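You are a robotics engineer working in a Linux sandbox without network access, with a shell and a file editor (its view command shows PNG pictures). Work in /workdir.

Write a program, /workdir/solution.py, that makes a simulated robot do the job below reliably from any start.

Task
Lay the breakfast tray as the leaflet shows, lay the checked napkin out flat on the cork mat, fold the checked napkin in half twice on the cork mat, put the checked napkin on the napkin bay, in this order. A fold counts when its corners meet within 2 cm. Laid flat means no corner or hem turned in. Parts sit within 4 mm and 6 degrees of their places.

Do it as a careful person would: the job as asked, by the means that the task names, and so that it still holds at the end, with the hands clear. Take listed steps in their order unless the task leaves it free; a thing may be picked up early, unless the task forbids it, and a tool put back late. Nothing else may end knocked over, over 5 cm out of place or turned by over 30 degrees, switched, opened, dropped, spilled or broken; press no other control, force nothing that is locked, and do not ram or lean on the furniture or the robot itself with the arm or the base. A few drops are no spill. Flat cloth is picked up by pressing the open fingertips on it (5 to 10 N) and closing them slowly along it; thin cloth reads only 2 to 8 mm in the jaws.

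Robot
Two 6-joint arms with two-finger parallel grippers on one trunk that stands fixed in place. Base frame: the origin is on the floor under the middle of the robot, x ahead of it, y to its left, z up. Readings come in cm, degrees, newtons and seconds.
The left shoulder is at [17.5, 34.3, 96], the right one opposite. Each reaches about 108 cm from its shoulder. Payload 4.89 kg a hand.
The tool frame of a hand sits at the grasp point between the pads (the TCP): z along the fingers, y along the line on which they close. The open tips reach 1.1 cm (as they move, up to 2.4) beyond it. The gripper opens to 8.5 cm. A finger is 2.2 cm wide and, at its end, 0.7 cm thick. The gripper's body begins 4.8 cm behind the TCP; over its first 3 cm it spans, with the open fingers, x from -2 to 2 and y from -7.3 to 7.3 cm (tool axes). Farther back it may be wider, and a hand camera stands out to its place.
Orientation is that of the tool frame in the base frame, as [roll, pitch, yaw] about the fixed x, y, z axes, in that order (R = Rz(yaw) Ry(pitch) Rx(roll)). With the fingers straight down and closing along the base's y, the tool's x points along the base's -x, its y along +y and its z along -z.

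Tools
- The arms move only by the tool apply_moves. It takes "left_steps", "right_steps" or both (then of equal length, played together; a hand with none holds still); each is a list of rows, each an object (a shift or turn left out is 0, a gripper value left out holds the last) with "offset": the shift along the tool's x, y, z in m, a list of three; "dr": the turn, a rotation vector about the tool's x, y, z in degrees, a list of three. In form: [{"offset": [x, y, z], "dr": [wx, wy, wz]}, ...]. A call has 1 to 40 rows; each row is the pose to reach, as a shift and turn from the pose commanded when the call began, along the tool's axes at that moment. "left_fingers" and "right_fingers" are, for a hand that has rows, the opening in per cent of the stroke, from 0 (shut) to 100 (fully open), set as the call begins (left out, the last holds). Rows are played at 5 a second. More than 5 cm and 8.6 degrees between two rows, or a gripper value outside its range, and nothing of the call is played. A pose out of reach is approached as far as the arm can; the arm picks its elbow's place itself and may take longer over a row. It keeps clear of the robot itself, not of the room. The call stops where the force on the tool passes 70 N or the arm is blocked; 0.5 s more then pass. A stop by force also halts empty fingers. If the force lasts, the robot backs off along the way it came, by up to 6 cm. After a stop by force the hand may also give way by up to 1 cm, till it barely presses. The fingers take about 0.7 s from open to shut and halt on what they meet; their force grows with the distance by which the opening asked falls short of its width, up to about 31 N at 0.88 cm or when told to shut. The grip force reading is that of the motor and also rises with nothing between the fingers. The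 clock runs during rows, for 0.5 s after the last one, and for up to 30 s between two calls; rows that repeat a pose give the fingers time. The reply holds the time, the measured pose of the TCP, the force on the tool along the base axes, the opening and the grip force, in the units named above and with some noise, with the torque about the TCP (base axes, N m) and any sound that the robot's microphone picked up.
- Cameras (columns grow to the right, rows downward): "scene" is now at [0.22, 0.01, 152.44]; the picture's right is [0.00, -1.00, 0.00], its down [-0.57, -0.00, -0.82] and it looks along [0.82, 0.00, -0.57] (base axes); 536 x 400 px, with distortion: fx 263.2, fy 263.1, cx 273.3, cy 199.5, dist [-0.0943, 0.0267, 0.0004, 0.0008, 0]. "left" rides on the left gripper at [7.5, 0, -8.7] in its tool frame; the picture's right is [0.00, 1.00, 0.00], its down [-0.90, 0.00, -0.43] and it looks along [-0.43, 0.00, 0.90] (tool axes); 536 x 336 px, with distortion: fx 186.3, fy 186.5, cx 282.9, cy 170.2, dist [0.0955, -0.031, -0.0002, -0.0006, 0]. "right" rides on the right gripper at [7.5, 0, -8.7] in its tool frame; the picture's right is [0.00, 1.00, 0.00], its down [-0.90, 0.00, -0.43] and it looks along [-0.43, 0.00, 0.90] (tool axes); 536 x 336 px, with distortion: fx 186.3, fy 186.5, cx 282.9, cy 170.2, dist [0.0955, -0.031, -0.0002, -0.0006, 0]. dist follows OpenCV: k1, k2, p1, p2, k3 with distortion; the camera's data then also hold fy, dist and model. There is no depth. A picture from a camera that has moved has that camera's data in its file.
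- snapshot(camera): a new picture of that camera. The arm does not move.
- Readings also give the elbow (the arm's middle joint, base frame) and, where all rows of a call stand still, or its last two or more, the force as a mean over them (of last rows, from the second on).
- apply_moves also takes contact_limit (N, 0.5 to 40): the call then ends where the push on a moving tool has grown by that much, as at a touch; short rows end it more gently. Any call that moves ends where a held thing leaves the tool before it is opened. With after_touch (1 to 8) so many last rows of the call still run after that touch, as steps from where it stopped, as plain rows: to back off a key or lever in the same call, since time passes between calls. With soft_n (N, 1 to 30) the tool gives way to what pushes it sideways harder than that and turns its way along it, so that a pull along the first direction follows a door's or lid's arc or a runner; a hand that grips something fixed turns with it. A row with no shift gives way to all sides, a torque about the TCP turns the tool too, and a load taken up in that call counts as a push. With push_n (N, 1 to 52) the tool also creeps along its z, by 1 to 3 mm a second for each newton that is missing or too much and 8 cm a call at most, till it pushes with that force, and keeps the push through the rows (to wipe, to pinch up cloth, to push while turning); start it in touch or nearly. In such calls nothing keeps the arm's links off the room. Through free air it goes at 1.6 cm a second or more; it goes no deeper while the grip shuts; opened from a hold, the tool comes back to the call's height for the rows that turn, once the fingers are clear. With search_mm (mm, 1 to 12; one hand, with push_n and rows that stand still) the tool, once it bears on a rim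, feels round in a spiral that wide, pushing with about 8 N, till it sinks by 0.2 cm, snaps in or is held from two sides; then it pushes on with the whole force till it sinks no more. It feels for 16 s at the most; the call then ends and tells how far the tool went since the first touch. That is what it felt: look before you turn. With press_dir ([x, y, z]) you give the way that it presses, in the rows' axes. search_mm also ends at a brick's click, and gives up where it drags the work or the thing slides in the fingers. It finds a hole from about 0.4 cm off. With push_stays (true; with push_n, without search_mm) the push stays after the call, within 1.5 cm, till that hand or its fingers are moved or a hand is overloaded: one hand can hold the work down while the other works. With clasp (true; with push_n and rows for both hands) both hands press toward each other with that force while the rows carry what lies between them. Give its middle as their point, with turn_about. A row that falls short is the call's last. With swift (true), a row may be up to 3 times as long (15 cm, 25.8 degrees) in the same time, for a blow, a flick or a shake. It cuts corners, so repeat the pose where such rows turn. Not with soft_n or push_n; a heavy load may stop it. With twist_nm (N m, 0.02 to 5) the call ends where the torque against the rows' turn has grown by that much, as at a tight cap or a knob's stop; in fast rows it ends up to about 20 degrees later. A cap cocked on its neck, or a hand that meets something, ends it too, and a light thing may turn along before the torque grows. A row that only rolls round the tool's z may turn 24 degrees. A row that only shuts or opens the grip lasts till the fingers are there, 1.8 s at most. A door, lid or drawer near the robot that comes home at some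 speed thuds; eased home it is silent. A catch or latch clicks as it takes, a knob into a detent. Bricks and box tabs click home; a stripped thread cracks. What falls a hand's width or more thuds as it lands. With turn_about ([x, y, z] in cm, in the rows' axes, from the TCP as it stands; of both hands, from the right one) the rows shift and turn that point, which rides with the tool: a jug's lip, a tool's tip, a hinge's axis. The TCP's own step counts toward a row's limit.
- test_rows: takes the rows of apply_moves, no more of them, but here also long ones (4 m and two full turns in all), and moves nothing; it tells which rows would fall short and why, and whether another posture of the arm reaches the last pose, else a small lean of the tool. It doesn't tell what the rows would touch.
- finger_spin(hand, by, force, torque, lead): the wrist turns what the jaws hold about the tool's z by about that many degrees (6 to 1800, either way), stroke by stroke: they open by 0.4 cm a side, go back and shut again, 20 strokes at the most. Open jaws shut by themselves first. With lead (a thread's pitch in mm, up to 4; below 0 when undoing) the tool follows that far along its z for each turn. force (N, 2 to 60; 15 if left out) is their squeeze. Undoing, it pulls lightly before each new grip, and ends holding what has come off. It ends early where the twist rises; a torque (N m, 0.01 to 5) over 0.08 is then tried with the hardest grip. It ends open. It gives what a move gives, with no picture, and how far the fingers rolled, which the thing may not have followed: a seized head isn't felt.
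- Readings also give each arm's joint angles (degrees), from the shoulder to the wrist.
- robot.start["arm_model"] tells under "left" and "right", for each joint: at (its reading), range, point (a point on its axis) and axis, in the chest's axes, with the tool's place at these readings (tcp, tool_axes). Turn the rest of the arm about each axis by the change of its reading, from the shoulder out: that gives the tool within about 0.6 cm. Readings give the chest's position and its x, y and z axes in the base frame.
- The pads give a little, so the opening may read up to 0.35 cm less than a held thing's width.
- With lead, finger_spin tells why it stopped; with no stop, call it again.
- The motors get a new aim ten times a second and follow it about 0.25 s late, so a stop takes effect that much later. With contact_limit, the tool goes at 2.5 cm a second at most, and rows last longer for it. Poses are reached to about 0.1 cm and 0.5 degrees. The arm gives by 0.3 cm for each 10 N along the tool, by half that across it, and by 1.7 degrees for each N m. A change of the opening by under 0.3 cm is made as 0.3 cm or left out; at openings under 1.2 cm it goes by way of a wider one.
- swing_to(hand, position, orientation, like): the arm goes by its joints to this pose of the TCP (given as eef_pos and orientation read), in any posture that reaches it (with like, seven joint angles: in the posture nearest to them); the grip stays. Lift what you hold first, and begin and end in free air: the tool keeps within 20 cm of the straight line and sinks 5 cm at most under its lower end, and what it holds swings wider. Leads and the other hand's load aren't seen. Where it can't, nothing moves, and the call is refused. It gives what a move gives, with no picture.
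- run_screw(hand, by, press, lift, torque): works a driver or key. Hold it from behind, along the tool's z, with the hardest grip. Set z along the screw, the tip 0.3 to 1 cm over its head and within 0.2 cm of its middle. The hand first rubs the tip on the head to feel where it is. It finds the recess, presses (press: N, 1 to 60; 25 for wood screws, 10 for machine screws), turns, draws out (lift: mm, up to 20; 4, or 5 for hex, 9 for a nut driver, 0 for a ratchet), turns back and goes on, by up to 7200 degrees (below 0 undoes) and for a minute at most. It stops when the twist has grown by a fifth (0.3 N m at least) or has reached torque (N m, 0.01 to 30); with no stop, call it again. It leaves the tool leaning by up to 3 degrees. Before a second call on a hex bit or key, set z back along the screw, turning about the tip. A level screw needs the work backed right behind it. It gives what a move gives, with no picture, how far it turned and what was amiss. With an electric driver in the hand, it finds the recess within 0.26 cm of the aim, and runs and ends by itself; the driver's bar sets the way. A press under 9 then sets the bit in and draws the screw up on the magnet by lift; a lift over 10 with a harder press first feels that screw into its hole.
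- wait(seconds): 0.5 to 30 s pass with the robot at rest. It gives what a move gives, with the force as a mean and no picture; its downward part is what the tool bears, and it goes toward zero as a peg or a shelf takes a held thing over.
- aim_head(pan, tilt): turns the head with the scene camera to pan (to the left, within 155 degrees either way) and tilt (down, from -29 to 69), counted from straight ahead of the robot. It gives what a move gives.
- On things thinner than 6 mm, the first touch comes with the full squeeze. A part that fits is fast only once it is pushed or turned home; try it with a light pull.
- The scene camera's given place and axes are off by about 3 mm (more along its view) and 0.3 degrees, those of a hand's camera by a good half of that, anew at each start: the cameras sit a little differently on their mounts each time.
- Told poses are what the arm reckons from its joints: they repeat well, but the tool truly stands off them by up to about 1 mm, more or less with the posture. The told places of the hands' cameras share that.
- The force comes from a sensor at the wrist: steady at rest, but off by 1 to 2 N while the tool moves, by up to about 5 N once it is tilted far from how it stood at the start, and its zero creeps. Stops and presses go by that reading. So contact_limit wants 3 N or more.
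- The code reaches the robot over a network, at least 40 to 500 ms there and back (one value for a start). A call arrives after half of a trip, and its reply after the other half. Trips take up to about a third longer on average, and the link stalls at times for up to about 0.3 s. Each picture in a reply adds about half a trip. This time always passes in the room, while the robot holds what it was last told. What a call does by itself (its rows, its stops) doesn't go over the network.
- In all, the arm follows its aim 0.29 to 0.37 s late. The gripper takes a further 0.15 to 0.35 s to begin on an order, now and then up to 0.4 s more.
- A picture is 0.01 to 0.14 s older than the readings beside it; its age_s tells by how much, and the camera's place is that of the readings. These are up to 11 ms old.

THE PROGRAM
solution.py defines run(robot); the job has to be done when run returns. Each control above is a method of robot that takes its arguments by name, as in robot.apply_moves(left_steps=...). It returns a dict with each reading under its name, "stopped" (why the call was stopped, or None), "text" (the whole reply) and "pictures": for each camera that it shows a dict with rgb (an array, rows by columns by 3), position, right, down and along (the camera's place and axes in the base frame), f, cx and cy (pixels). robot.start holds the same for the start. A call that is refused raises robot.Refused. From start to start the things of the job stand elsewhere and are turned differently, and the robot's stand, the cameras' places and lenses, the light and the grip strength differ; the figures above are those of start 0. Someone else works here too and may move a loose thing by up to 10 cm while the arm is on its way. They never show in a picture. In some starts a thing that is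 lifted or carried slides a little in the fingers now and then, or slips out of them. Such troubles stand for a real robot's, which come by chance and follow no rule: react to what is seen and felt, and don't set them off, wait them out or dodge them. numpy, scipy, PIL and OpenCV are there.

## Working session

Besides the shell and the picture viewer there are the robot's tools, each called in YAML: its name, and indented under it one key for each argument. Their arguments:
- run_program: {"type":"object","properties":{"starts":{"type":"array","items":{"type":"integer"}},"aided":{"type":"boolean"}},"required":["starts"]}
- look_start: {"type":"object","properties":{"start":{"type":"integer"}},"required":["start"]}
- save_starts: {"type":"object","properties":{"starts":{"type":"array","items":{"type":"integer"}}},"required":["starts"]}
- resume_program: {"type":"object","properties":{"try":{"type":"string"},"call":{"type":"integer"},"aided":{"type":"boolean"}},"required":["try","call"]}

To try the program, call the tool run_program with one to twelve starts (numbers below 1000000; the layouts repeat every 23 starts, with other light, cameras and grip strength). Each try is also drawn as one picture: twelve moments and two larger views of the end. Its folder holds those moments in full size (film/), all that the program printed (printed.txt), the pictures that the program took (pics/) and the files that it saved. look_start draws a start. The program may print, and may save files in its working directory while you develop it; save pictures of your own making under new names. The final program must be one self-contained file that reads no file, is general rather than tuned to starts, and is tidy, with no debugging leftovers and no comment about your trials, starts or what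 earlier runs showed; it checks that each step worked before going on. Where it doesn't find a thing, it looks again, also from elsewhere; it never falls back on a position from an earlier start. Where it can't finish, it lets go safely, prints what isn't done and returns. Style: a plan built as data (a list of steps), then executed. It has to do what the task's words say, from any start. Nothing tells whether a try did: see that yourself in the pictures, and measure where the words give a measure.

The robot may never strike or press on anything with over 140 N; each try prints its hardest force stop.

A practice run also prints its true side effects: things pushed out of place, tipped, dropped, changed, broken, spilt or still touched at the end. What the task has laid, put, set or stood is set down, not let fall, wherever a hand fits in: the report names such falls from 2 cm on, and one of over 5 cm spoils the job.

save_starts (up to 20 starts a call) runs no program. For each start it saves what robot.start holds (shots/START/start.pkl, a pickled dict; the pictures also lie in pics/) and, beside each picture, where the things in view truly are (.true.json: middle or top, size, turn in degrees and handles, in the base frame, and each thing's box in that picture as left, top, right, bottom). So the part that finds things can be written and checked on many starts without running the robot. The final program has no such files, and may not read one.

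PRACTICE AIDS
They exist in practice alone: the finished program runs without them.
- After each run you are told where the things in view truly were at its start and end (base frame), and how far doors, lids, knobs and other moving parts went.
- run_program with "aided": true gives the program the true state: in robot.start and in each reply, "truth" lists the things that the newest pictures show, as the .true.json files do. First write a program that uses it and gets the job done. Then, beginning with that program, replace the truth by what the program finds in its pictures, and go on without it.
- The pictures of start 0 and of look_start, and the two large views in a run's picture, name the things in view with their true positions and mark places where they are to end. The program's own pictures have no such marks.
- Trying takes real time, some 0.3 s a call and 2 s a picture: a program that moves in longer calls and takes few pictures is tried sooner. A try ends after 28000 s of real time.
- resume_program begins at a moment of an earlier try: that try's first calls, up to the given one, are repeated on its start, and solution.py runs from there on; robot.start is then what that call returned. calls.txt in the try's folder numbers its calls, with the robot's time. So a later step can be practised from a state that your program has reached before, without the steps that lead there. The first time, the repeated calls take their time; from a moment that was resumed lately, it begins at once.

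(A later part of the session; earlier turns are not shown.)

```bash
cd /workdir/dev; cat cloth.py table.py
```

```text
# ---------------------------------------------------------------- laying the napkin out

PINCH_GAP, PINCH_INSET, PINCH_PUSH = 3.4, 1.3, 7.0
TIP_FLAW, HEM_FLAW, DOUBTFUL_TIP = 1.15, 0.8, 0.85


def other(hand):
    return HANDS[1 - HANDS.index(hand)]


def together(steps):
    """Turns a list of {hand: pose} into {hand: list of poses}."""
    return {hand: [step[hand] for step in steps] for hand in steps[0]}


def tips_at(q, spot, height=0.0):
    """The pose, moved so that the lowest edge of the shut fingertips is that high over cloth at a spot."""
    r = axes(q)
    edge = -r[:, :2] @ (np.clip(5 * r[2, :2], -1, 1) * [1.1, 0.7])
    return np.r_[np.r_[spot, TABLE_Z + 0.25 + height] - tip_reach(0) * r[:, 2] - edge, q[3:]]


class ClothWork:
    """What all the work with the napkin shares."""

    def __init__(self, body, table):
        self.body, self.table = body, table

    def on_mat(self, dx, dy, height):
        return np.r_[self.table.mat + [dx, dy], TABLE_Z + height]

    def parked(self, hand):
        return pose(self.on_mat(-27, 36 * SIDE[hand], 24))

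    def alone(self, hand, q, gap):
        """Brings one hand to a pose over the mat, the other one out of its way."""
        body, idle = self.body, other(hand)
        body.raise_to(HANDS, TABLE_Z + 11)
        if length(body.at(idle)[:2] - q[:2]) < 24:
            body.move({idle: self.parked(idle)})
        body.move({hand: q, idle: self.parked(idle)}, {hand: gap}, rest=1)

    def look(self, hand, target, distance, yaw=None, height=0.1):
        self.alone(hand, view_pose(hand, np.r_[target, TABLE_Z], distance, yaw), STROKE)
        return ClothView(self.body.snap(hand), self.table.mat, height=height)

    def look_in_bay(self):
        bay = self.table.on_tray(BAY)
        self.alone("left", view_pose("left", np.r_[bay, TABLE_Z], 26, 0), STROKE)
        return ClothView(self.body.snap("left"), bay, bay, 16.0, height=1.1, mat_half=BAY_HALF)

    def survey(self):
        for hand, shift in (("right", [-7, -1]), ("left", [-2, 6]), ("right", [-14, -8])):
            view = self.look(hand, self.table.mat + shift, 43, 0)
            rep(f"survey {view.area:.0f}", [])
            if view.area > 40:
                return view
        raise Trouble("the napkin is not to be seen on the mat")

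    def reaching(self, hand, spot, height, yaw):
        q = leaning(hand, np.r_[spot, TABLE_Z + height + 2.7], yaw, level_tips=height < 5)
        return tips_at(within_reach(hand, pose(np.r_[spot, TABLE_Z + height + 2.7], yaw)) if q is None else q, spot, height)

    def tips(self, hand):
        q = self.body.at(hand)
        return q[:2] - tips_at(q, np.zeros(2))[:2]

    def holds(self, hand):
        return 0.04 < self.body.gap(hand) < 1.6

    def pinch(self, poses, slack=0.0, push=PINCH_PUSH, gap=PINCH_GAP):
        """Presses the open fingertips on the cloth and shuts them; two hands first slide together by slack each."""
        body = self.body
        low = (0.2 - tip_reach(0) + tip_reach(gap)) * UP
        body.move({h: [moved(q, 3.5 * UP), moved(q, low)] for h, q in poses.items()}, {h: gap for h in poses}, step=3, rest=1)
        body.stay(poses, rows=4, push_n=push)
        if slack:
            body.go({h: moved(body.at(h), slack * unit(heading(poses[other(h)] - poses[h]))) for h in poses}, step=0.5, push_n=push)
        rep("pushed", list(poses))
        body.stay(poses, 0, rows=5, push_n=push)
        rep('shut', list(poses))
        body.go({h: moved(body.at(h), 1.5 * UP) for h in poses}, {h: 0 for h in poses})
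        rep("pinched", list(poses))

    def check_grip(self, hands=HANDS):
        if not all(self.holds(h) for h in hands):
            raise Trouble("the napkin is not in the fingers")

    def let_go(self, hands, gap=3.0):
        """Opens the fingers and draws them back along their own length."""
        body = self.body
        body.stay(hands, gap, rows=4)
        body.go({h: within_reach(h, moved(body.at(h), -7 * axes(body.at(h))[:, 2])) for h in hands}, step=1.8)
        rep("let go", list(hands))

    def set_free(self):
        """After a mishap: brings what the hands still hold down on the mat, and lets go."""
        body = self.body
        busy = [h for h in HANDS if self.holds(h)]
        if len(busy) == 1 and body.at(busy[0])[2] > TABLE_Z + 7:
            hand, idle = busy[0], other(busy[0])
            body.move({idle: self.parked(idle)}, {idle: STROKE})
            spot = self.table.mat + [4, -4 * SIDE[hand]]
            body.move({hand: [self.reaching(hand, p, z, radial(hand, spot)) for p, z in ((spot - [20, 0], 22), (spot, 1))]})
        elif len(busy) == 2 and body.at("left")[2] > TABLE_Z + 7:
            shift = self.table.mat - (self.tips("left") + self.tips("right")) / 2
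            body.move({h: self.reaching(h, self.tips(h) + shift, 1.5, body.at(h)[3]) for h in HANDS})
        self.let_go(HANDS)


class Spreading(ClothWork):
    """The napkin is hung up by two neighbouring corners and drawn onto the mat; turned-in tips are combed out."""

    last_held = np.zeros(2)     # where the right hand let go; taking that corner again would change little

    def corner_grip(self, hand, tip, inward, partner=None):
        """The pose that pinches a corner along its diagonal and keeps the hem to a partner untwisted, or None."""
        yaw, slack = wrap(heading(inward) + 90, radial(hand, tip), 180), 90
        if partner is not None:
            yaw, slack = wrap(wrap(yaw, heading(partner - tip), 180), radial(hand, tip)), 40
        options = []
        for turn in range(-slack, slack + 1, 10):
            q = leaning(hand, np.r_[tip, TABLE_Z + 8], yaw + turn, level_tips=True, most=34)
            if q is not None and self.table.room(q := tips_at(q, tip + PINCH_INSET * inward), PINCH_GAP) > 0.8:
                options.append((abs(turn) + 1.5 * length(q[4:]), q))
        return min(options, key=lambda o: o[0])[1] if options else None

    def take(self, grips):
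        """Looks at the corners from close by and pinches them; grips maps a hand to its (corner, pose). Returns a corner."""
        body = self.body
        hover = {h: within_reach(h, moved(q, 7 * UP)) for h, (_, q) in grips.items()}
        if len(grips) == 1:
            self.alone(*next(iter(hover.items())), STROKE)
        else:
            body.move({"right": within_reach("right", moved(hover["right"], [0, -4, 6]))})
        empty = list(grips)
        for deeper in (0.0, 0.2, 0.6):
            body.move({h: hover[h] for h in empty}, {h: STROKE for h in empty}, rest=2)
            poses = {}
            for h in empty:
                corner, q = grips[h]
                view = ClothView(body.snap(h), self.table.mat, corner.tip, 12.0, 0.07)
                near = [c for c in view.corners() if length(c.tip - corner.tip) < 3.5]
                log("aim", h, corner.tip, corner.score, [(c.tip.round(2).tolist(), round(c.score, 2)) for c in near])
                if near:
                    corner = max(near, key=lambda c: c.score - 0.12 * length(c.tip - corner.tip))
                elif not view.area or length(view.outline(view.cloth) - corner.tip).min() > 1.5:
                    raise Trouble("the napkin is no longer where it was seen")
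                poses[h] = tips_at(q, corner.tip + (PINCH_INSET + deeper) * corner.inward)
            self.pinch(poses, slack=1.5 * (len(poses) - 1))
            empty = [h for h in grips if not self.holds(h)]
            if not empty:
                return corner
        raise Trouble("the fingers do not catch the cloth")

    def lay_down(self, turn=0):
        """Both hands hang the napkin out at the table's edge and draw it over that edge onto the mat.

        If they turn out to hold a diagonal, the left one lets go instead, and the answer is False."""
        body, mat = self.body, self.table.mat
        ends, yaws = {h: self.tips(h) for h in HANDS}, {h: body.at(h)[3] for h in HANDS}
        middle, span = (ends["left"] + ends["right"]) / 2, ends["left"] - ends["right"]
        final = {"left": -50, "right": 50 + turn}

        def pair(centre, height, width, share=1.0):
            across = unit(heading(span) + share * (90 - heading(span)))
            return {h: self.reaching(h, centre + SIDE[h] * width / 2 * across, height, yaws[h] + share * (final[h] - yaws[h]))
                    for h in HANDS}

        front, width = mat + [-28.5, -2], min(length(span), NAPKIN - 4) - 1
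        body.move(together([pair(middle, 12, width, 0)] + [
            pair(middle + s * (front - middle), 12 + 20 * min(1, 1.5 * s), width, s) for s in (0.33, 0.67, 1.0)]))
        taut = body.go(pair(front, 32, NAPKIN + 4), contact_limit=3.0, step=1.0)
        rep("taut")
        self.check_grip()
        if not taut:
            body.move(pair(front, 32, NAPKIN - 8))
            body.stay(["left"], 3.0, rows=4)
            body.move({"left": self.parked("left")})
            return False
        width = length(self.tips("left") - self.tips("right")) - 0.8
        far = mat + [NAPKIN / 2 - 5.0, min(-2, 11.5 - width / 2)]
        body.move(together([pair(front, 32, width), pair(front, 20, width), pair(front + [14, 0], 12, width),
                            pair(far - [6, 0], 3.5, width), pair(far, 1.0, width)]), step=3.5, rest=1)
        rep(f"laid {width:.1f}")
        self.last_held = self.tips("right")
        self.let_go(HANDS)
        return True

    def draw_out(self, turn):
        """The right hand hangs the napkin at the table's edge and draws it across the mat; the left one looks at it."""
        body = self.body
        way = [(-14, 4, 30), (-28.5, 15, 32), (-28.5, 15, 21), (-14, 3, 14), (10, -15, 5)]
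        if self.tips("right")[0] < self.table.mat[0] - 21:
            way[0] = (-24, 10, 30)
        body.move({"left": self.parked("left"), "right": within_reach("right", moved(body.at("right"), 12 * UP))}, {"left": STROKE})
        places = [self.on_mat(*p) for p in way]
        body.move({"right": [within_reach("right", pose(p, max(45 + turn, radial("right", p) - 172))) for p in places]}, step=4)
        rep("drawn out", ["right"])
        body.move({"left": view_pose("left", self.on_mat(-10, 2, 0), 33)}, rest=1)
        view = ClothView(body.snap("left"), self.table.mat)
        self.check_grip(["right"])
        if not view.area:
            raise Trouble("the napkin is not to be seen on the mat")
        return view

    def take_one(self, corners):
        for corner in corners:
            q = self.corner_grip("right", corner.tip, corner.inward)
            if q is not None:
                return self.take({"right": (corner, q)})
        raise Trouble("no corner of the napkin is within reach")

    def take_second(self, view, tip):
        inward = unit(heading(view.xy[view.cloth & (length(view.xy - tip) < 4)].mean(0) - tip))
        log("shoulder", tip, inward)
        for deeper in (0.0, 0.5, 1.0):
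            q = self.corner_grip("left", tip + deeper * inward, inward)
            if q is None:
                raise Trouble("the left hand does not reach the napkin")
            self.body.move({"left": within_reach("left", moved(q, 8 * UP))}, {"left": STROKE})
            self.pinch({"left": q})
            if self.holds("left"):
                break
        self.check_grip()

    def open_heap(self, view):
        """Draws the napkin out by a corner, then lays it down by that corner and by the next one, or its widest point."""
        corners = (view if view.area > 300 else self.look("right", view.middle, 25)).corners()
        first = self.take_one(sorted(corners, key=lambda c: 0.3 * (length(c.tip - self.last_held) < 6) - c.score))
        turn, changed_corner, turned_over = 0, False, False
        for _ in range(4):
            view, held = self.draw_out(turn), self.tips("right")
            line, corners = view.outline(view.cloth), view.corners()
            reach, leftward = length(line - held), unit(heading(view.middle - held) - 90)
            neighbours = [c.tip for c in corners if c.score > 0.8 and 22 < length(c.tip - held) < NAPKIN
                          and (first.score < 0.8 or (c.kind + first.kind) % 2)]
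            free = [tip for tip in neighbours if (tip - held) @ leftward > 2]
            aside = (line - held) @ leftward - 10 * ((reach < min(26, reach.max() - 6)) | (line[:, 0] < self.table.mat[0] - 20))
            tip = free[0] if free else line[np.argmax(aside)]
            log("drawn", view.area, reach.max(), "WPR"[first.kind], first.score, len(free), len(neighbours), length(tip - held), [("WPR"[c.kind], c.tip.round(1).tolist(), round(c.score, 2), round(length(c.tip - held))) for c in corners[:4]])
            if not neighbours and reach.max() < 33 and not changed_corner:
                self.body.move({"right": self.reaching("right", held, 0.8, 45 + turn)})
                self.let_go(["right"])
                first = self.take_one([c for c in corners if length(c.tip - held) > reach.max() - 4])
                turn, changed_corner = 0, True
                continue
            if free or turned_over or (length(tip - held) < 33 and not neighbours):
                self.take_second(view, tip)
                if self.lay_down(turn):
                    return
            turn, turned_over = -180 - turn, True
        raise Trouble("two neighbouring corners of the napkin are not to be had")

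    def hem_grips(self, left, right):
        grips = {"left": (left, self.corner_grip("left", left.tip, left.inward, right.tip)),
                 "right": (right, self.corner_grip("right", right.tip, right.inward, left.tip))}
        return grips if all(q is not None for _, q in grips.values()) else None

    def free_hem(self, view):
        """Grips at the two ends of a whole hem that lies open, or None."""
        corners, options = [c for c in view.corners() if c.score > 0.62], []
        for a in corners:
            for b in corners:
                hem = a.tip - b.tip
                askew = max(min(abs(wrap(heading(e) - heading(hem), 0, 180)) for e in c.edges) for c in (a, b))
                if a.score + b.score > 1.55 and NAPKIN - 3 < length(hem) < NAPKIN + 1.5 and askew < 15 and hem[1] > 0.4 * NAPKIN:
                    options.append((a.score + b.score + 0.2 * ((a.kind + b.kind) % 2), self.hem_grips(a, b)))
        return max((o for o in options if o[1]), key=lambda o: o[0], default=(0, None))[1]

    def comb(self, depth, place, inward):
        """Strokes outward just over the cloth with the shut fingertips, which turns a flap back; False if out of reach."""
        stroke = [(2 * depth + 2.2, 7), (2 * depth + 2.2, 0.1), (0.3, 0.1), (0.3, 5)]
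        options = []
        for hand, roll, turn in product(HANDS, (0, 90, 180, 270), (-30, 0, 30)):
            way = radial(hand, place)
            yaw = wrap(heading(inward) + 90 + roll, way)
            for tilt in range(0, 61, 4):
                poses = [tips_at(pose(np.zeros(3), yaw, tilt * unit(way + turn)), place + s * inward, z) for s, z in stroke]
                if all(reaches(hand, q) for q in poses[::-1]):
                    if min(self.table.room(q) for q in poses) > 0.9:
                        cost = tilt + roll % 180 / 4 + abs(yaw - way) / 15 + 0.1 * length(self.body.at(hand)[:2] - place)
                        options.append((cost, hand, poses))
                    break
        if not options:
            return False
        _, hand, poses = min(options, key=lambda o: o[0])
        self.alone(hand, within_reach(hand, moved(poses[0], 3 * UP)), 0)
        self.body.move({hand: [poses[0], moved(poses[1], 1.5 * UP)]}, step=3)
        self.body.move({hand: poses[1:3]}, step=0.7, rest=1)
        rep(f"combed {depth:.1f}", [hand])
        self.body.move({hand: [moved(poses[2], 1.0 * UP), poses[3]]}, {hand: 2.0}, step=0.7)
        return True

    def smooth(self, quad, leeway):
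        """Looks at each corner from close by and turns back what is turned in; tells whether all is flat.

        From above a tip that is turned in looks like one that only stands up, so one that the fingers have bent is
        combed once to be sure. A standing tip springs back; leeway is how much more of that will do."""
        drift = np.zeros(2)
        for k, hand, bent in ((0, "left", True), (1, "left", False), (3, "right", True), (2, "right", False)):
            inward, before, first = quad.inward[k], np.inf, None
            for combed in range(5):
                tip = quad.tips[k] + drift
                yaw = wrap(heading(inward) + 90, radial(hand, tip), 180)
                self.alone(hand, view_pose(hand, np.r_[tip + 2 * inward, TABLE_Z], 24, yaw), STROKE)
                view = ClothView(self.body.snap(hand), self.table.mat, tip + 5 * inward, 14.0, 0.08)
                flaws = view.flaws(tip, inward) if view.area > 60 else None
                rep(f"corner {k} {flaws and [round(float(f[0]), 2) for f in flaws]} {flaws and flaws[0][1].round(1)}", [])
                if flaws is None:
                    return False
                first = flaws[0][1] - drift if first is None else first
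                drift = flaws[0][1] - first
                limits = (DOUBTFUL_TIP if bent and not combed else TIP_FLAW, HEM_FLAW, HEM_FLAW)
                excess = [flaw[0] - most for flaw, most in zip(flaws, limits)]
                worst = max(flaw[0] - most for flaw, most in zip(flaws, (TIP_FLAW, HEM_FLAW, HEM_FLAW)))
                stuck, before = combed == 4 or worst > before - 0.1, worst
                if max(excess) < leeway * stuck:
                    break
                if (stuck and combed > 1) or not self.comb(*flaws[np.argmax(excess)]):
                    return False
        return True

    def clear_bay(self):
        """Takes a napkin that has come unfolded in the bay back to the mat."""
        view = self.look_in_bay()
        if view.area > 80:
            q = tips_at(pose(np.zeros(3)), view.middle, 1.5)
            self.body.move({"left": moved(q, 8 * UP)})
            self.pinch({"left": q})
            self.body.move({"left": moved(q, [-6, 0, 28])})
            self.set_free()

    def spread(self):
        if self.table.napkin is not None:
            self.clear_bay()
        by_hem, leeway = False, 0.1
        for _ in range(10):
            view = self.survey()
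            quad = view.quad() if view.area > 0.87 * NAPKIN ** 2 else None
            if quad:
                log("quad", quad.tips, quad.sides, quad.short, quad.dent)
            try:
                if quad and quad.sides.min() > NAPKIN - 1.6 and np.abs(quad.tips - self.table.mat).max() < MAT_HALF:
                    if self.smooth(quad, leeway):
                        return
                    quad, leeway = self.survey().quad(), min(0.5, leeway + 0.15)
                grips = None
                if quad:
                    grips = self.hem_grips(*(Corner(quad.tips[k] + quad.short[k] * quad.inward[k], quad.inward[[k, k]], 0, 0, 0) for k in (1, 2)))
                elif not by_hem:
                    grips = self.free_hem(view)
                by_hem = False
                if grips:
                    self.take(grips)
                    if not self.lay_down():
                        raise Trouble("the hands did not hold one hem")
                    by_hem = True
                else:
                    self.open_heap(view)
            except Trouble as trouble:
                log("TROUBLE", str(trouble))
                self.set_free()
        raise Trouble("the napkin does not come to lie flat")


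class Table:
    """What is known of the table: where its edge, the mat, the tray, the napkin and the parts are, and what is laid."""

    def __init__(self):
        self.edge = self.mat = self.tray = self.napkin = None
        self.stances, self.laid = {}, {}

    def on_tray(self, offset, tray=None):
        x, y, yaw = self.tray if tray is None else tray
        return [x, y] + offset[0] * unit(yaw) + offset[1] * unit(yaw + 90)

    def seat(self, place):
        """The stance of a part that sits in a well or in another part."""
        if place in WELLS:
            return standing(self.on_tray(WELLS[place]), TRAY_FLOOR)
        return standing(self.stances[place], TRAY_FLOOR + place.seat)

    def move_tray(self, tray):
        """Notes the tray's place; what is laid goes along."""
        self.tray = tray
        for part, place in self.laid.items():
            if length(self.stances[part] - self.seat(place)) > 0.25:
                self.stances[part] = self.seat(place)

    def things(self, but=()):
        """The parts as upright cylinders: (middle, radius, top)."""
        clouds = [placed(stance, part.cloud) for part, stance in self.stances.items() if part not in but]
        return [(c.mean(0)[:2], length((c - c.mean(0))[:, :2]).max(), c[:, 2].max()) for c in clouds]

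    def clearance(self, points, but=()):
        """The least distance from the points to the parts."""
        return min([np.maximum(length(points[:, :2] - middle) - radius, points[:, 2] - top).min()
                    for middle, radius, top in self.things(but)], default=np.inf)

    def room(self, q, gap=0.0):
        """How far a hand stays from the breakfast tray and the crockery, and its body from the table."""
        points = hand_points(q, gap)
        beside = (np.abs(points[:, :2] - self.tray[:2]) - np.array(TRAY_SIZE) / 2).max(1)
        body = points[length(points - q[:3]) > 5]
        return min(np.maximum(beside, points[:, 2] - TRAY_RIM).min(), body[:, 2].min() - TABLE_Z, self.clearance(points))
```

```bash
cd /workdir/dev; cat vis.py fold.py
```

```text
# ---------------------------------------------------------------- seeing the napkin

TABLE_Z, MAT_HALF, NAPKIN, CHECK = 74.0, 21.5, 31.2, 1.95


class TopView:
    """A picture redrawn as a map of a level plane: rows along x, columns along y."""

    def __init__(self, pic, centre, half, z=TABLE_Z, res=0.1):
        self.pic, self.res, self.origin = pic, res, np.asarray(centre, float)[:2] - half
        steps = np.arange(0, 2 * half, res)
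        self.xy = self.origin + np.stack(np.meshgrid(steps, steps, indexing="ij"), -1)
        px = pic.project(np.dstack([self.xy, np.full(self.xy.shape[:2], z)])).astype(np.float32)
        self.rgb = cv2.remap(pic.rgb, px[..., 0], px[..., 1], cv2.INTER_LINEAR)
        self.seen = cv2.remap(pic.free, px[..., 0], px[..., 1], cv2.INTER_NEAREST) > 0
        log = np.log(cv2.GaussianBlur(self.rgb.astype(np.float32), (0, 0), 0.1 / res) + 5)
        self.red, self.yellow, self.light = log[..., 0] - log[..., 1], log[..., 1] - log[..., 2], log.mean(-1)

    def at(self, layer, xy):
        ij = (np.asarray(xy) - self.origin) / self.res
        return ndimage.map_coordinates(layer, [ij[..., 0], ij[..., 1]], order=1, mode="nearest", output=float)

    def square(self, centre, half):
        return (np.abs(self.xy - np.asarray(centre)[:2]) < half).all(-1)

    def outline(self, mask):
        found = cv2.findContours(mask.astype(np.uint8), cv2.RETR_EXTERNAL, cv2.CHAIN_APPROX_NONE)[0]
        return self.origin + max(found, key=cv2.contourArea)[:, 0, ::-1] * self.res


class Corner:
    def __init__(self, tip, edges, kind, score, clean):
        self.tip, self.edges, self.kind, self.score, self.clean = tip, edges, kind, score, clean
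        inward = (edges / np.linalg.norm(edges, axis=1, keepdims=True)).sum(0)
        self.inward = inward / np.linalg.norm(inward)


class ClothView(TopView):
    """The napkin on a square of cork or wood (its middle, and half its side): outline, checks and free corners."""

    def __init__(self, pic, mat, centre=None, half=30.0, res=0.1, height=0.1, mat_half=MAT_HALF):
        super().__init__(pic, mat if centre is None else centre, half, TABLE_Z + height, res)
        on_mat = self.square(mat, mat_half - 0.5)
        self.cloth = np.zeros_like(on_mat)
        self.area = 0.0
        whole = TopView(pic, mat, mat_half - 0.5, res=0.2)
        if whole.seen.sum() < 200:
            return
        cork = whole.seen & (whole.yellow > np.percentile(whole.yellow[whole.seen], 94) - 0.17)
        self.red -= np.median(whole.red[cork])
        self.yellow -= np.median(whole.yellow[cork])
        self.light -= np.median(whole.light[cork])
        self.cover = np.where(on_mat, ramp(self.yellow, -0.08, -0.26),
                              ramp(self.yellow, -0.22, -0.31) * ramp(self.red, -0.42, -0.33))
        self.cover = np.maximum(self.cover, ramp(self.red, 0.25, 0.4) * (self.yellow < -0.05)) * self.seen
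        solid = ndimage.binary_opening(self.cover > 0.5, iterations=int(round(0.2 / res)))
        labels, n = ndimage.label(solid)
        region = self.square(mat, mat_half + 1)
        reds = ndimage.sum((self.red > 0.35) & region, labels, np.arange(1, n + 1)) * res ** 2
        if n and reds.max() > 1.0:
            near = ndimage.binary_dilation(labels == 1 + np.argmax(reds), iterations=int(round(0.3 / res)))
            self.cloth = ndimage.binary_fill_holes(near & (self.cover > 0.5))
            self.area = self.cloth.sum() * res ** 2
            self.middle = self.xy[self.cloth].mean(0)
        inside = np.where(ndimage.binary_erosion(self.cloth), 1.0, self.cover * ndimage.binary_dilation(self.cloth))
        white, red = ramp(self.red, -0.07, -0.19), ramp(self.red, 0.15, 0.35)
        self.tones = [white * inside, (1 - white - red) * inside, red * inside]
        self.bare = np.where(self.seen, 1 - inside, 0.4)

    def wave(self, headings, about=None, within=None):
        """The stripes that run across each heading: their strength and their phase at the point about."""
        use = self.cloth & self.seen
        if within:
            use &= length(self.xy - about) < within
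        skip = max(1, int(0.3 / self.res))
        use, xy, red = (a[::skip, ::skip] for a in (use, self.xy, self.red))
        if use.sum() < 20:
            return np.zeros(np.shape(headings), complex)
        along = (xy[use] - (self.middle if about is None else about)) @ unit(headings).T
        return (red[use] - red[use].mean()) @ np.exp(-1j * np.pi * along / CHECK) / use.sum()

    def sharpest(self, way, about, within):
        """The heading near way across which the stripes run."""
        ways = way + np.arange(-5, 5.01, 0.25)
        return ways[np.argmax(abs(self.wave(ways, about, within)))]

    def grain(self, about=None, within=None):
        """The heading of the checks' lines that is nearest to straight ahead."""
        best = 0.0
        for steps in (np.arange(-45, 45, 1.5), np.arange(-1.5, 1.5, 0.1)):
            strength = sum(abs(self.wave(best + steps + k, about, within)) for k in (0, 90))
            best += steps[np.argmax(strength)]
        return best

    def on_line(self, point, way, within=5.0):
        """The point, shifted along the heading way onto the nearest line between two rows of checks."""
        phase = np.degrees(np.angle(self.wave(np.array(way), point, within)))
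        return point - wrap(phase + 90, 0, 180) / 180 * CHECK * unit(way)

    def peaks(self, span=1.5, widest=128.0):
        """Sharp points of the outline, each with the headings of its two sides."""
        if not self.area:
            return []
        line = ndimage.gaussian_filter1d(self.outline(self.cloth), 0.1 / self.res, axis=0, mode="wrap")
        k = int(span / self.res / 1.15)
        back, ahead = np.roll(line, k, 0) - line, np.roll(line, -k, 0) - line
        cos = (back * ahead).sum(1) / (np.linalg.norm(back, axis=1) * np.linalg.norm(ahead, axis=1) + 1e-9)
        cos[self.at(self.cloth.astype(float), line + (back + ahead) / 3) < 0.5] = -1
        best = (cos == ndimage.maximum_filter1d(cos, k + 1, mode="wrap")) & (cos > np.cos(np.radians(widest)))
        return [(line[i], heading(back[i]), heading(ahead[i])) for i in np.flatnonzero(best)]

    def corners(self):
        """Fits the pattern of a corner (two by two checks with bare ground around) to every peak."""
        ticks = (np.arange(2)[:, None] + [0.15, 0.5, 0.85]).ravel()
        inner = np.stack(np.meshgrid(ticks, ticks), -1).reshape(-1, 2)
        rim = np.array([[s, t] for s in np.r_[-0.2, ticks] for t in (-0.14, -0.35)])
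        outer = np.vstack([rim, rim[:, ::-1]])
        w_in, w_out = np.exp(-0.45 * inner.sum(1)), np.exp(-0.7 * outer.max(1))
        odd = inner.astype(int)
        patterns = [(odd[:, 0] ^ i) + (odd[:, 1] ^ j) for i in (0, 1) for j in (0, 1)]

        def rate(q):
            edges = CHECK * q[:, 4:6, None] * unit(q[:, 2:4])
            at_in, at_out = (q[:, None, :2] + pts @ edges for pts in (inner, outer))
            tones = np.stack([self.at(t, at_in) for t in self.tones])
            match = np.stack([tones[p, :, np.arange(len(p))].T @ w_in for p in patterns]) / w_in.sum()
            bare = self.at(self.bare, at_out) @ w_out / w_out.sum()
            skew = np.abs(np.cos(np.radians(q[:, 2] - q[:, 3])))
            strain = ((q[:, 4:6] - 1) ** 2).sum(1) + 0.6 * skew ** 2
            return match.max(0) * bare - 0.45 * strain, match.argmax(0), bare, edges

        rng = np.random.default_rng(0)
        found = []
        for tip, one, two in self.peaks():
            q = np.r_[tip, one, two, 1, 1]
            for spread in (1, 1, 0.7, 0.5, 0.3, 0.2):
                tries = np.vstack([q, q + rng.normal(size=(90, 6)) * spread * [0.12, 0.12, 6, 6, 0.08, 0.08]])
                score, kind, bare, edges = rate(tries)
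                i = np.argmax(score)
                q = tries[i]
            found.append(Corner(q[:2], edges[i], (0, 1, 1, 2)[kind[i]], score[i], bare[i]))
        found.sort(key=lambda c: -c.score)
        return [c for i, c in enumerate(found) if all(np.linalg.norm(c.tip - d.tip) > 1.5 for d in found[:i])]

    def quad(self):
        """The outline as four straight hems."""
        line = self.outline(self.cloth)
        normals = unit(self.grain() + np.array([0, 90, 180, 270]))
        slopes = np.arange(-0.1, 0.101, 0.01)
        hems, dents = [], []
        for k in range(4):
            out, run = (line - self.middle) @ normals[k], (line - self.middle) @ normals[(k + 1) % 4]
            side = (out > 0.5 * out.max()) & (run > run.min() + 3.5) & (run < run.max() - 3.5)
            level = out[side] - slopes[:, None] * run[side]
            offsets = np.percentile(level, [50, 70, 85], axis=1)
            miss = level - offsets[..., None]
            cost = (np.minimum(np.abs(miss), 0.5) + np.maximum(miss - 0.5, 0)).mean(-1) + 0.3 * np.abs(slopes)
            i, j = np.unravel_index(np.argmin(cost), cost.shape)
            hems.append(np.r_[normals[k] - slopes[j] * normals[(k + 1) % 4], offsets[i, j]])
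            dents.append(-np.percentile(miss[i, j], 3))
        pairs = [np.array([hems[k], hems[(k + 1) % 4]]) for k in range(4)]
        return Quad(self.middle + [np.linalg.solve(p[:, :2], p[:, 2]) for p in pairs], line, max(dents))

    def flaws(self, tip, inward):
        """Where the cloth stays short of its hems near a corner: (depth, place on the hem, way inward), the tip first."""
        line = self.outline(self.cloth)
        about = tip + 8 * inward
        ways = [self.sharpest(heading(inward) + turn, about, 8) for turn in (-45, 45)]
        hems, flaws = [], []
        for way, across in (ways, ways[::-1]):
            depth, run = (line - tip) @ unit(way), (line - tip) @ unit(across)
            side = (depth < 4) & (run > 3.5) & (run < 13) & (self.at(ndimage.minimum_filter(self.seen, 7), line) > 0.5)
            if side.sum() < 30:
                return None
            spot = tip + np.linalg.solve(unit(np.array([way, across])), [np.percentile(depth[side], 25) + CHECK - 0.2, 7])
            edge = self.on_line(spot, way, 5) - CHECK * unit(way)
            hems.append(edge @ unit(way))
            dents = (line[side] - edge) @ unit(way)
            flaws.append((dents.max(), line[side][np.argmax(dents)] - dents.max() * unit(way), unit(way)))
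        tip = np.linalg.solve(unit(np.array(ways)), hems)
        return [(((line - tip) @ inward).min(), tip, inward)] + flaws


class Quad:
    """Where the hems meet (far left, near left, near right, far right), and how far the cloth stays short of that."""

    def __init__(self, tips, outline, dent):
        self.tips, self.dent, self.middle = tips, dent, tips.mean(0)
        self.sides = length(tips - np.roll(tips, 1, 0))
        runs = [np.roll(tips, k, 0) - tips for k in (1, -1)]
        inward = sum(r / length(r)[:, None] for r in runs)
        self.inward = inward / length(inward)[:, None]
        self.short = np.array([((outline - t) @ i).min() for t, i in zip(tips, self.inward)])


# ---------------------------------------------------------------- folding the napkin

TABLE_EDGE = -22.8      # from the mat's middle
LINE_GRIP, HEM_GRIP = 13.3, 5.5     # each hand's distance from the cloth's middle, for the first and the second fold
LEVEL_DIP, SCOOP_GAP, LINE_GAP = 10.0, 4.6, 2.7
LAYER_GAPS = {2: (0.04, 0.23), 4: (0.25, 0.6)}      # what the jaws read on so many layers
SHEET, STRIP, SQUARE = np.array([[31.1, 31.1], [15.7, 31.1], [15.9, 15.7]])


def line_poses(centre, height, way=0.0, tilt=0.0, splay=0):
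    """Both hands on a line across the heading way, leaning that way by tilt.

    For reach each may lean toward the other by up to splay, which keeps its two tips level; then both lean on."""
    for lean in np.arange(tilt, 50, 2.0):
        poses = {}
        for hand, inward in product(HANDS, range(splay, -1, -2)):
            outward = SIDE[hand] * unit(way + 90)
            q = tips_at(pose(np.zeros(3), way - 90 * SIDE[hand], lean * unit(way) - inward * outward), centre + LINE_GRIP * outward, height)
            if reaches(hand, q, ARM_REACH - 0.3):
                poses[hand] = q
        if len(poses) == 2:
            return poses
    raise Trouble(f"the arms do not reach the napkin at {centre.round()}")


def hem_pose(hand, spot, height, dip, way=0.0, skew=0.0):
    """The pose for a hem that lies between the fingers; the cloth runs from them along the heading way, down by dip."""
    yaw = -90 * SIDE[hand]
    for d in dip + np.arange(50.0) * np.sign(33 - dip):
        r = Rot.from_euler("ZYZ", [way, d, skew], degrees=True).as_matrix() @ axes(pose(np.zeros(3), yaw, (90, 0)))
        q = posed(np.r_[spot, TABLE_Z + height] - tip_reach(0) * r[:, 2], r, yaw + way)
        if reaches(hand, q):
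            return q
    raise Trouble(f"the {hand} arm does not reach the napkin at {np.round(spot)}")


def both_at_hem(centre, height, dip, way=0.0):
    return {h: hem_pose(h, centre + SIDE[h] * HEM_GRIP * unit(way + 90), height, dip, way, -12 * SIDE[h]) for h in HANDS}


def left_at_hem(spot, height, dip, way=0.0):
    return {"left": hem_pose("left", spot, height, dip, way, -way)}


def noses(grip, edge, back, height, dip=LEVEL_DIP, gap=SCOOP_GAP):
    """A grip's poses, with the foremost corner of each lower fingertip that far back from the edge and that high."""
    poses = grip(edge - [back + 1, 0], height + 1, dip)
    for q in poses.values():
        r = axes(q)
        nose = r @ [1.1 * np.sign(r[0, 0]), -gap / 2 * np.sign(r[2, 1]), tip_reach(gap)]
        q[[0, 2]] = edge[0] - back - nose[0], TABLE_Z + height - nose[2]
    return poses


def way_under(grip, edge):
    """A grip's way from above the table's edge to in front of it, the lower fingers below the top."""
    return [grip(edge, 15, 55)] + [noses(grip, edge, *p) for p in ((3.5, 5, 30), (3.5, -1, 18), (2.8, -2.9))]


class Folding(ClothWork):
    """A single layer is pinched off the mat. Several layers are taken by their faces where they overhang the table's edge."""

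    def edge_at(self, y, room):
        """The place on the table's edge that is nearest to y, but no farther than room from the mat's middle."""
        table = self.table
        return np.array([table.edge, np.clip(y, table.mat[1] - room, table.mat[1] + room)])

    def feel_edge(self):
        """Finds the face of the table's edge by touch."""
        body = self.body
        self.table.edge = self.table.mat[0] + TABLE_EDGE
        edge = self.edge_at(20, 18)
        way = way_under(left_at_hem, edge) + [noses(left_at_hem, edge, 1.3, -2.0)]
        self.alone("left", way[0]["left"], SCOOP_GAP)
        body.move(together(way), rest=1)
        touched = body.go(noses(left_at_hem, edge, -1.2, -2.0), step=0.15, contact_limit=3.5)
        self.table.edge += body.at("left")[0] - way[-1]["left"][0] - 1.3
        rep(f"at face {self.table.edge:.2f} {bool(touched)}", [])
        body.move(together(way[-2::-1]))
        if not touched:
            raise Trouble("the table's edge is not to be felt")

    def see_as(self, size, near, short_by=0.0):
        """A view of the napkin; it has to lie as a rectangle of that size, less what may overhang."""
        for again in (False, True):
            near = self.survey().middle if again else near
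            view = self.look("left", near, 12 + size.max(), 0, 0.14 * SHEET.prod() / size.prod())
            if view.area > 0.6 * size.prod():
                quad = view.quad()
                excess = quad.sides - np.tile(size[::-1], 2)
                rep(f"SEE {misfit(self.body)} {view.area:.0f} {view.grain():.1f} {excess.round(1)} {quad.short.round(1)} {quad.tips[1].round(1)} {quad.tips[2].round(1)}", [])
                if excess.max() < 1.6 and (excess + [0, short_by, 0, short_by]).min() > -1.6 and quad.short.max() < 2.4 + short_by:
                    return view
        raise Undone("the napkin does not lie as it should")

    def take_line(self, middle, way):
        """Pinches the cloth at two points of the line of checks that runs through middle, across the heading way."""
        body, empty = self.body, HANDS
        body.raise_to(HANDS, TABLE_Z + 11)
        body.move({h: within_reach(h, moved(q, [-4, 10 * SIDE[h], 0])) for h, q in line_poses(middle, 11, way).items()})
        for push, gap in ((PINCH_PUSH, LINE_GAP), (9.5, LINE_GAP), (9.5, PINCH_GAP)):
            body.move({h: line_poses(middle, 6, way, splay=24)[h] for h in empty}, {h: STROKE for h in empty}, rest=2)
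            poses = {}
            for h in empty:
                spot = middle + SIDE[h] * (LINE_GRIP - 1) * unit(way + 90)
                shift = ClothView(body.snap(h), self.table.mat, spot, 12, 0.07).on_line(spot, way, 4) - spot
                log("line", spot, shift)
                poses[h] = moved(line_poses(middle, 0, way, splay=24)[h], shift)
            self.pinch(poses, push=push, gap=gap)
            empty = [h for h in HANDS if not self.holds(h)]
            if not empty:
                return
        raise Trouble("the fingers do not catch the cloth")

    def fold_once(self):
        """Lifts the napkin by its middle line, hangs it in front of the table, and draws it back on over the edge."""
        body, view = self.body, self.see_as(SHEET, self.table.mat - [4, 2])
        way, edge, hang = view.grain(), self.edge_at(-8, 4), (NAPKIN - PINCH_GAP) / 2
        middle, front = view.on_line(view.on_line(view.middle, way, 12), way + 90, 12), edge - [4.2, 0]
        self.take_line(middle, way)
        body.move(together([line_poses(middle, z, way, splay=24) for z in (3, 9)] + [
            line_poses(middle + s * (front - middle), hang + z, way * (1 - s)) for s, z in ((0.1, 1), (0.4, 3), (0.7, 3), (1, 3))]), step=3)
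        body.move(line_poses(front, hang - 6), step=3, rest=2)
        self.check_grip()
        body.move(together([line_poses(edge + [s, 0], z, 0, tilt) for s, z, tilt in
                            ((1.3, hang - 7, -10), (8.3, 3, -25), (hang + 2.8, 1.0, -35))]), step=2, rest=1)
        rep("laid")
        body.stay(HANDS, 2.2, rows=4)
        body.go({h: within_reach(h, moved(body.at(h), [4, 0, 5.5])) for h in HANDS}, step=1.8)
        self.table.napkin = edge + [10, 0]

    def slide(self, start, legs):
        """Presses on the napkin with the open fingers and moves it as a whole; a leg is (place, turn)."""
        body = self.body
        q = tips_at(pose(np.zeros(3)), start)
        shifts = [np.r_[place - start, 0, turn, 0, 0] for place, turn in legs]
        hand = next((h for h in HANDS if all(reaches(h, moved(q + shift, 7 * UP)) for shift in [0] + shifts)), None)
        if hand is None:
            raise Undone("no hand reaches the napkin to slide it")
        self.alone(hand, moved(q, 7 * UP), STROKE)
        body.move({hand: moved(q, -0.8 * UP)}, step=2, rest=1)
        body.stay([hand], rows=4, push_n=5)
        body.move({hand: [body.at(hand) + shift for shift in shifts]}, step=1.2, rest=1, push_n=5)
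        body.move({hand: moved(body.at(hand), 6 * UP)})

    def turn_strip(self):
        """Slides the strip round, so that one of its ends points to the table's edge."""
        view = self.see_as(STRIP, self.table.napkin)
        rep("STRIP", [])
        start, end = view.quad().middle, self.edge_at(0, 12) + [NAPKIN / 2 + 2, 0]
        self.slide(start, [(np.array([end[0], start[1]]), 0), (end, -90 - view.grain())])
        self.table.napkin = end

    def overhang(self, size, edge, over):
        """Slides the near hem that far over the edge; returns where its middle would be if it did not droop, and its heading."""
        goal, depth = edge - [over, 0], size[0]
        for slid in range(5):
            view = self.see_as(size, self.table.napkin, 3.0 + over)
            quad, way = view.quad(), view.grain()
            if not slid and abs(quad.sides[1::2].mean() - size[0]) < 1.0:
                depth = (size[0] + quad.sides[1::2].mean()) / 2
            hem = quad.tips[[0, 3]].mean(0) - depth * unit(way)
            log("hem", hem - goal, way, depth)
            if abs(hem[0] - goal[0]) + size[1] / 2 * abs(unit(way)[1]) < 0.4 + 0.1 * slid and abs(hem[1] - goal[1]) < 2:
                return hem, way
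            self.slide(hem + 7 * unit(way), [(goal + [7, 0] + 0.15 * unit(heading(goal - hem)), -way)])
            self.table.napkin = goal + [size[0] / 2, 0]
        raise Undone("the napkin does not slide to the table's edge")

    def take_hem(self, grip, edge, layers):
        """Scoops the drooping hem up with the lower fingers of a grip, and shuts them on all its layers."""
        body, way = self.body, way_under(grip, edge)
        hands, (least, most) = list(way[0]), LAYER_GAPS[layers]
        scoop = [noses(grip, edge, *p) for p in ((0.35, -2.9), (0.35, -1.8), (0.6, -1.2), (0.8, -0.2), (0.3, -0.1))]
        body.move(together(way), {h: SCOOP_GAP for h in hands}, rest=1)
        body.move(together(scoop), step=0.5, rest=1)
        rep("scooped", hands)
        body.move(noses(grip, edge, 0.3, 0.5, gap=0), {h: 0 for h in hands}, step=0.3, rest=2)
        body.stay(hands, 0, rows=3)
        shots("taken", hands)
        if not all(least < body.gap(h) < most for h in hands):
            body.move(scoop[-1], {h: SCOOP_GAP for h in hands}, step=0.3, rest=2)
            body.move(together(way[-2::-1]), step=2)
            raise Trouble(f"the fingers do not hold {layers} layers")

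    def hem_corner(self, hand, near):
        """Where the near hem and the side of the cloth meet, on that hand's side."""
        view = ClothView(self.body.snap(hand), self.table.mat, near, 11.0, 0.07, 0.2)
        x, y = ((view.outline(view.cloth) - near) * [1, SIDE[hand]]).T if view.area else np.zeros((2, 0))
        hem = x[(x < 4.5) & (y < -2) & (y > -6.5)]
        side = y[(np.abs(x - np.median(hem) - 3) < 1.5) & (y > -4)] if len(hem) else []
        if not len(side):
            raise Trouble("the napkin's lower hem is not to be seen")
        return near + [np.median(hem), SIDE[hand] * np.median(side)]

    def fold_again(self):
        """Takes the strip's near end, draws the other end onto the mat over the edge, and brings the first back over it."""
        body, edge = self.body, self.edge_at(0, 12)
        hem, askew = self.overhang(STRIP[::-1], edge, 2.0)
        edge[1] = hem[1]

        def follow(points, step, origin=edge, way=0.0):
            body.move(together([both_at_hem(origin + s * unit(way), z, dip, way) for s, z, dip in points]), step=step, rest=2)
            self.check_grip()

        ready = both_at_hem(edge, 15, 55)
        body.move({"left": ready["left"], "right": moved(ready["right"], [0, -14, 0])})
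        self.take_hem(both_at_hem, edge, 2)
        depth = np.mean([(body.at(h)[:3] + tip_reach(0) * axes(body.at(h))[:, 2])[0] for h in HANDS]) - hem[0]
        follow([(0, 4, 25), (1, 14, 60), (0, 27, 90), (-4, 31, 90), (-4, 23, 90)], 3.5)
        follow([(3, 22, 90), (12, 19, 90), (22.5, 17, 90), (21.5, 12.5, 80), (15.5, 7.5, 60)], 2.3)
        left, right = (self.hem_corner(h, edge + [4.5, SIDE[h] * STRIP[0] / 2]) for h in HANDS)
        rep(f"B {left.round(2)} {right.round(2)} depth {depth:.2f}", [])
        way, lower = heading(left - right) - 90, (left + right) / 2
        follow([(4, 3.5, 45), (0, 1.6, 35)], 1.5, lower + depth * unit(way), way - askew)
        rep("laid")
        self.let_go(HANDS, 1.8)
        self.table.napkin = lower + [NAPKIN / 4, 0]

    def carry_to_bay(self):
        """The left hand takes the four corners together, hangs the napkin by them and lays it along its diagonal."""
        body, bay, edge = self.body, self.table.on_tray(BAY), self.edge_at(min(-4, self.table.mat[1] + 8), 12)
        rep("SQUARE", [])
        edge[1] = self.overhang(SQUARE, edge, 2.3)[0][1] + SQUARE[1] / 2 - 2.0
        self.take_hem(left_at_hem, edge, 4)
        end, out = bay + (SQUARE / 2 - 2.0) * [-1, 1] + [0.6, 0], unit(-45)
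        hanging = [(edge, 4, 25, -20), (edge + [5, -3], 14, 60, -45), (edge + [10, -2], 22.5, 85, -45), (end + 20 * out, 22.5, 85, -45)]
        laying = [(end + 16 * out, 15, 75, -45), (end + 7 * out, 6, 58, -35), (end, 2.0, 62, -20)]
        body.move(together([left_at_hem(*p) for p in hanging]), step=2.5, rest=3)
        self.check_grip(["left"])
        body.move(together([left_at_hem(*p) for p in laying]), step=2, rest=1)
        self.let_go(["left"], 1.8)

    def check_bay(self):
        view = self.look_in_bay()
        quad = view.quad() if view.area > 0.8 * SQUARE.prod() else None
        rep(f"END {misfit(self.body)} {view.area:.0f} {quad and quad.sides.round(1)} {quad and (quad.middle - self.table.on_tray(BAY)).round(1)}", [])
        if quad is None or abs(np.median(quad.sides) - SQUARE.mean()) > 2 or length(quad.middle - self.table.on_tray(BAY)) > 3.5:
            raise Undone("the napkin does not lie folded in the bay")
```

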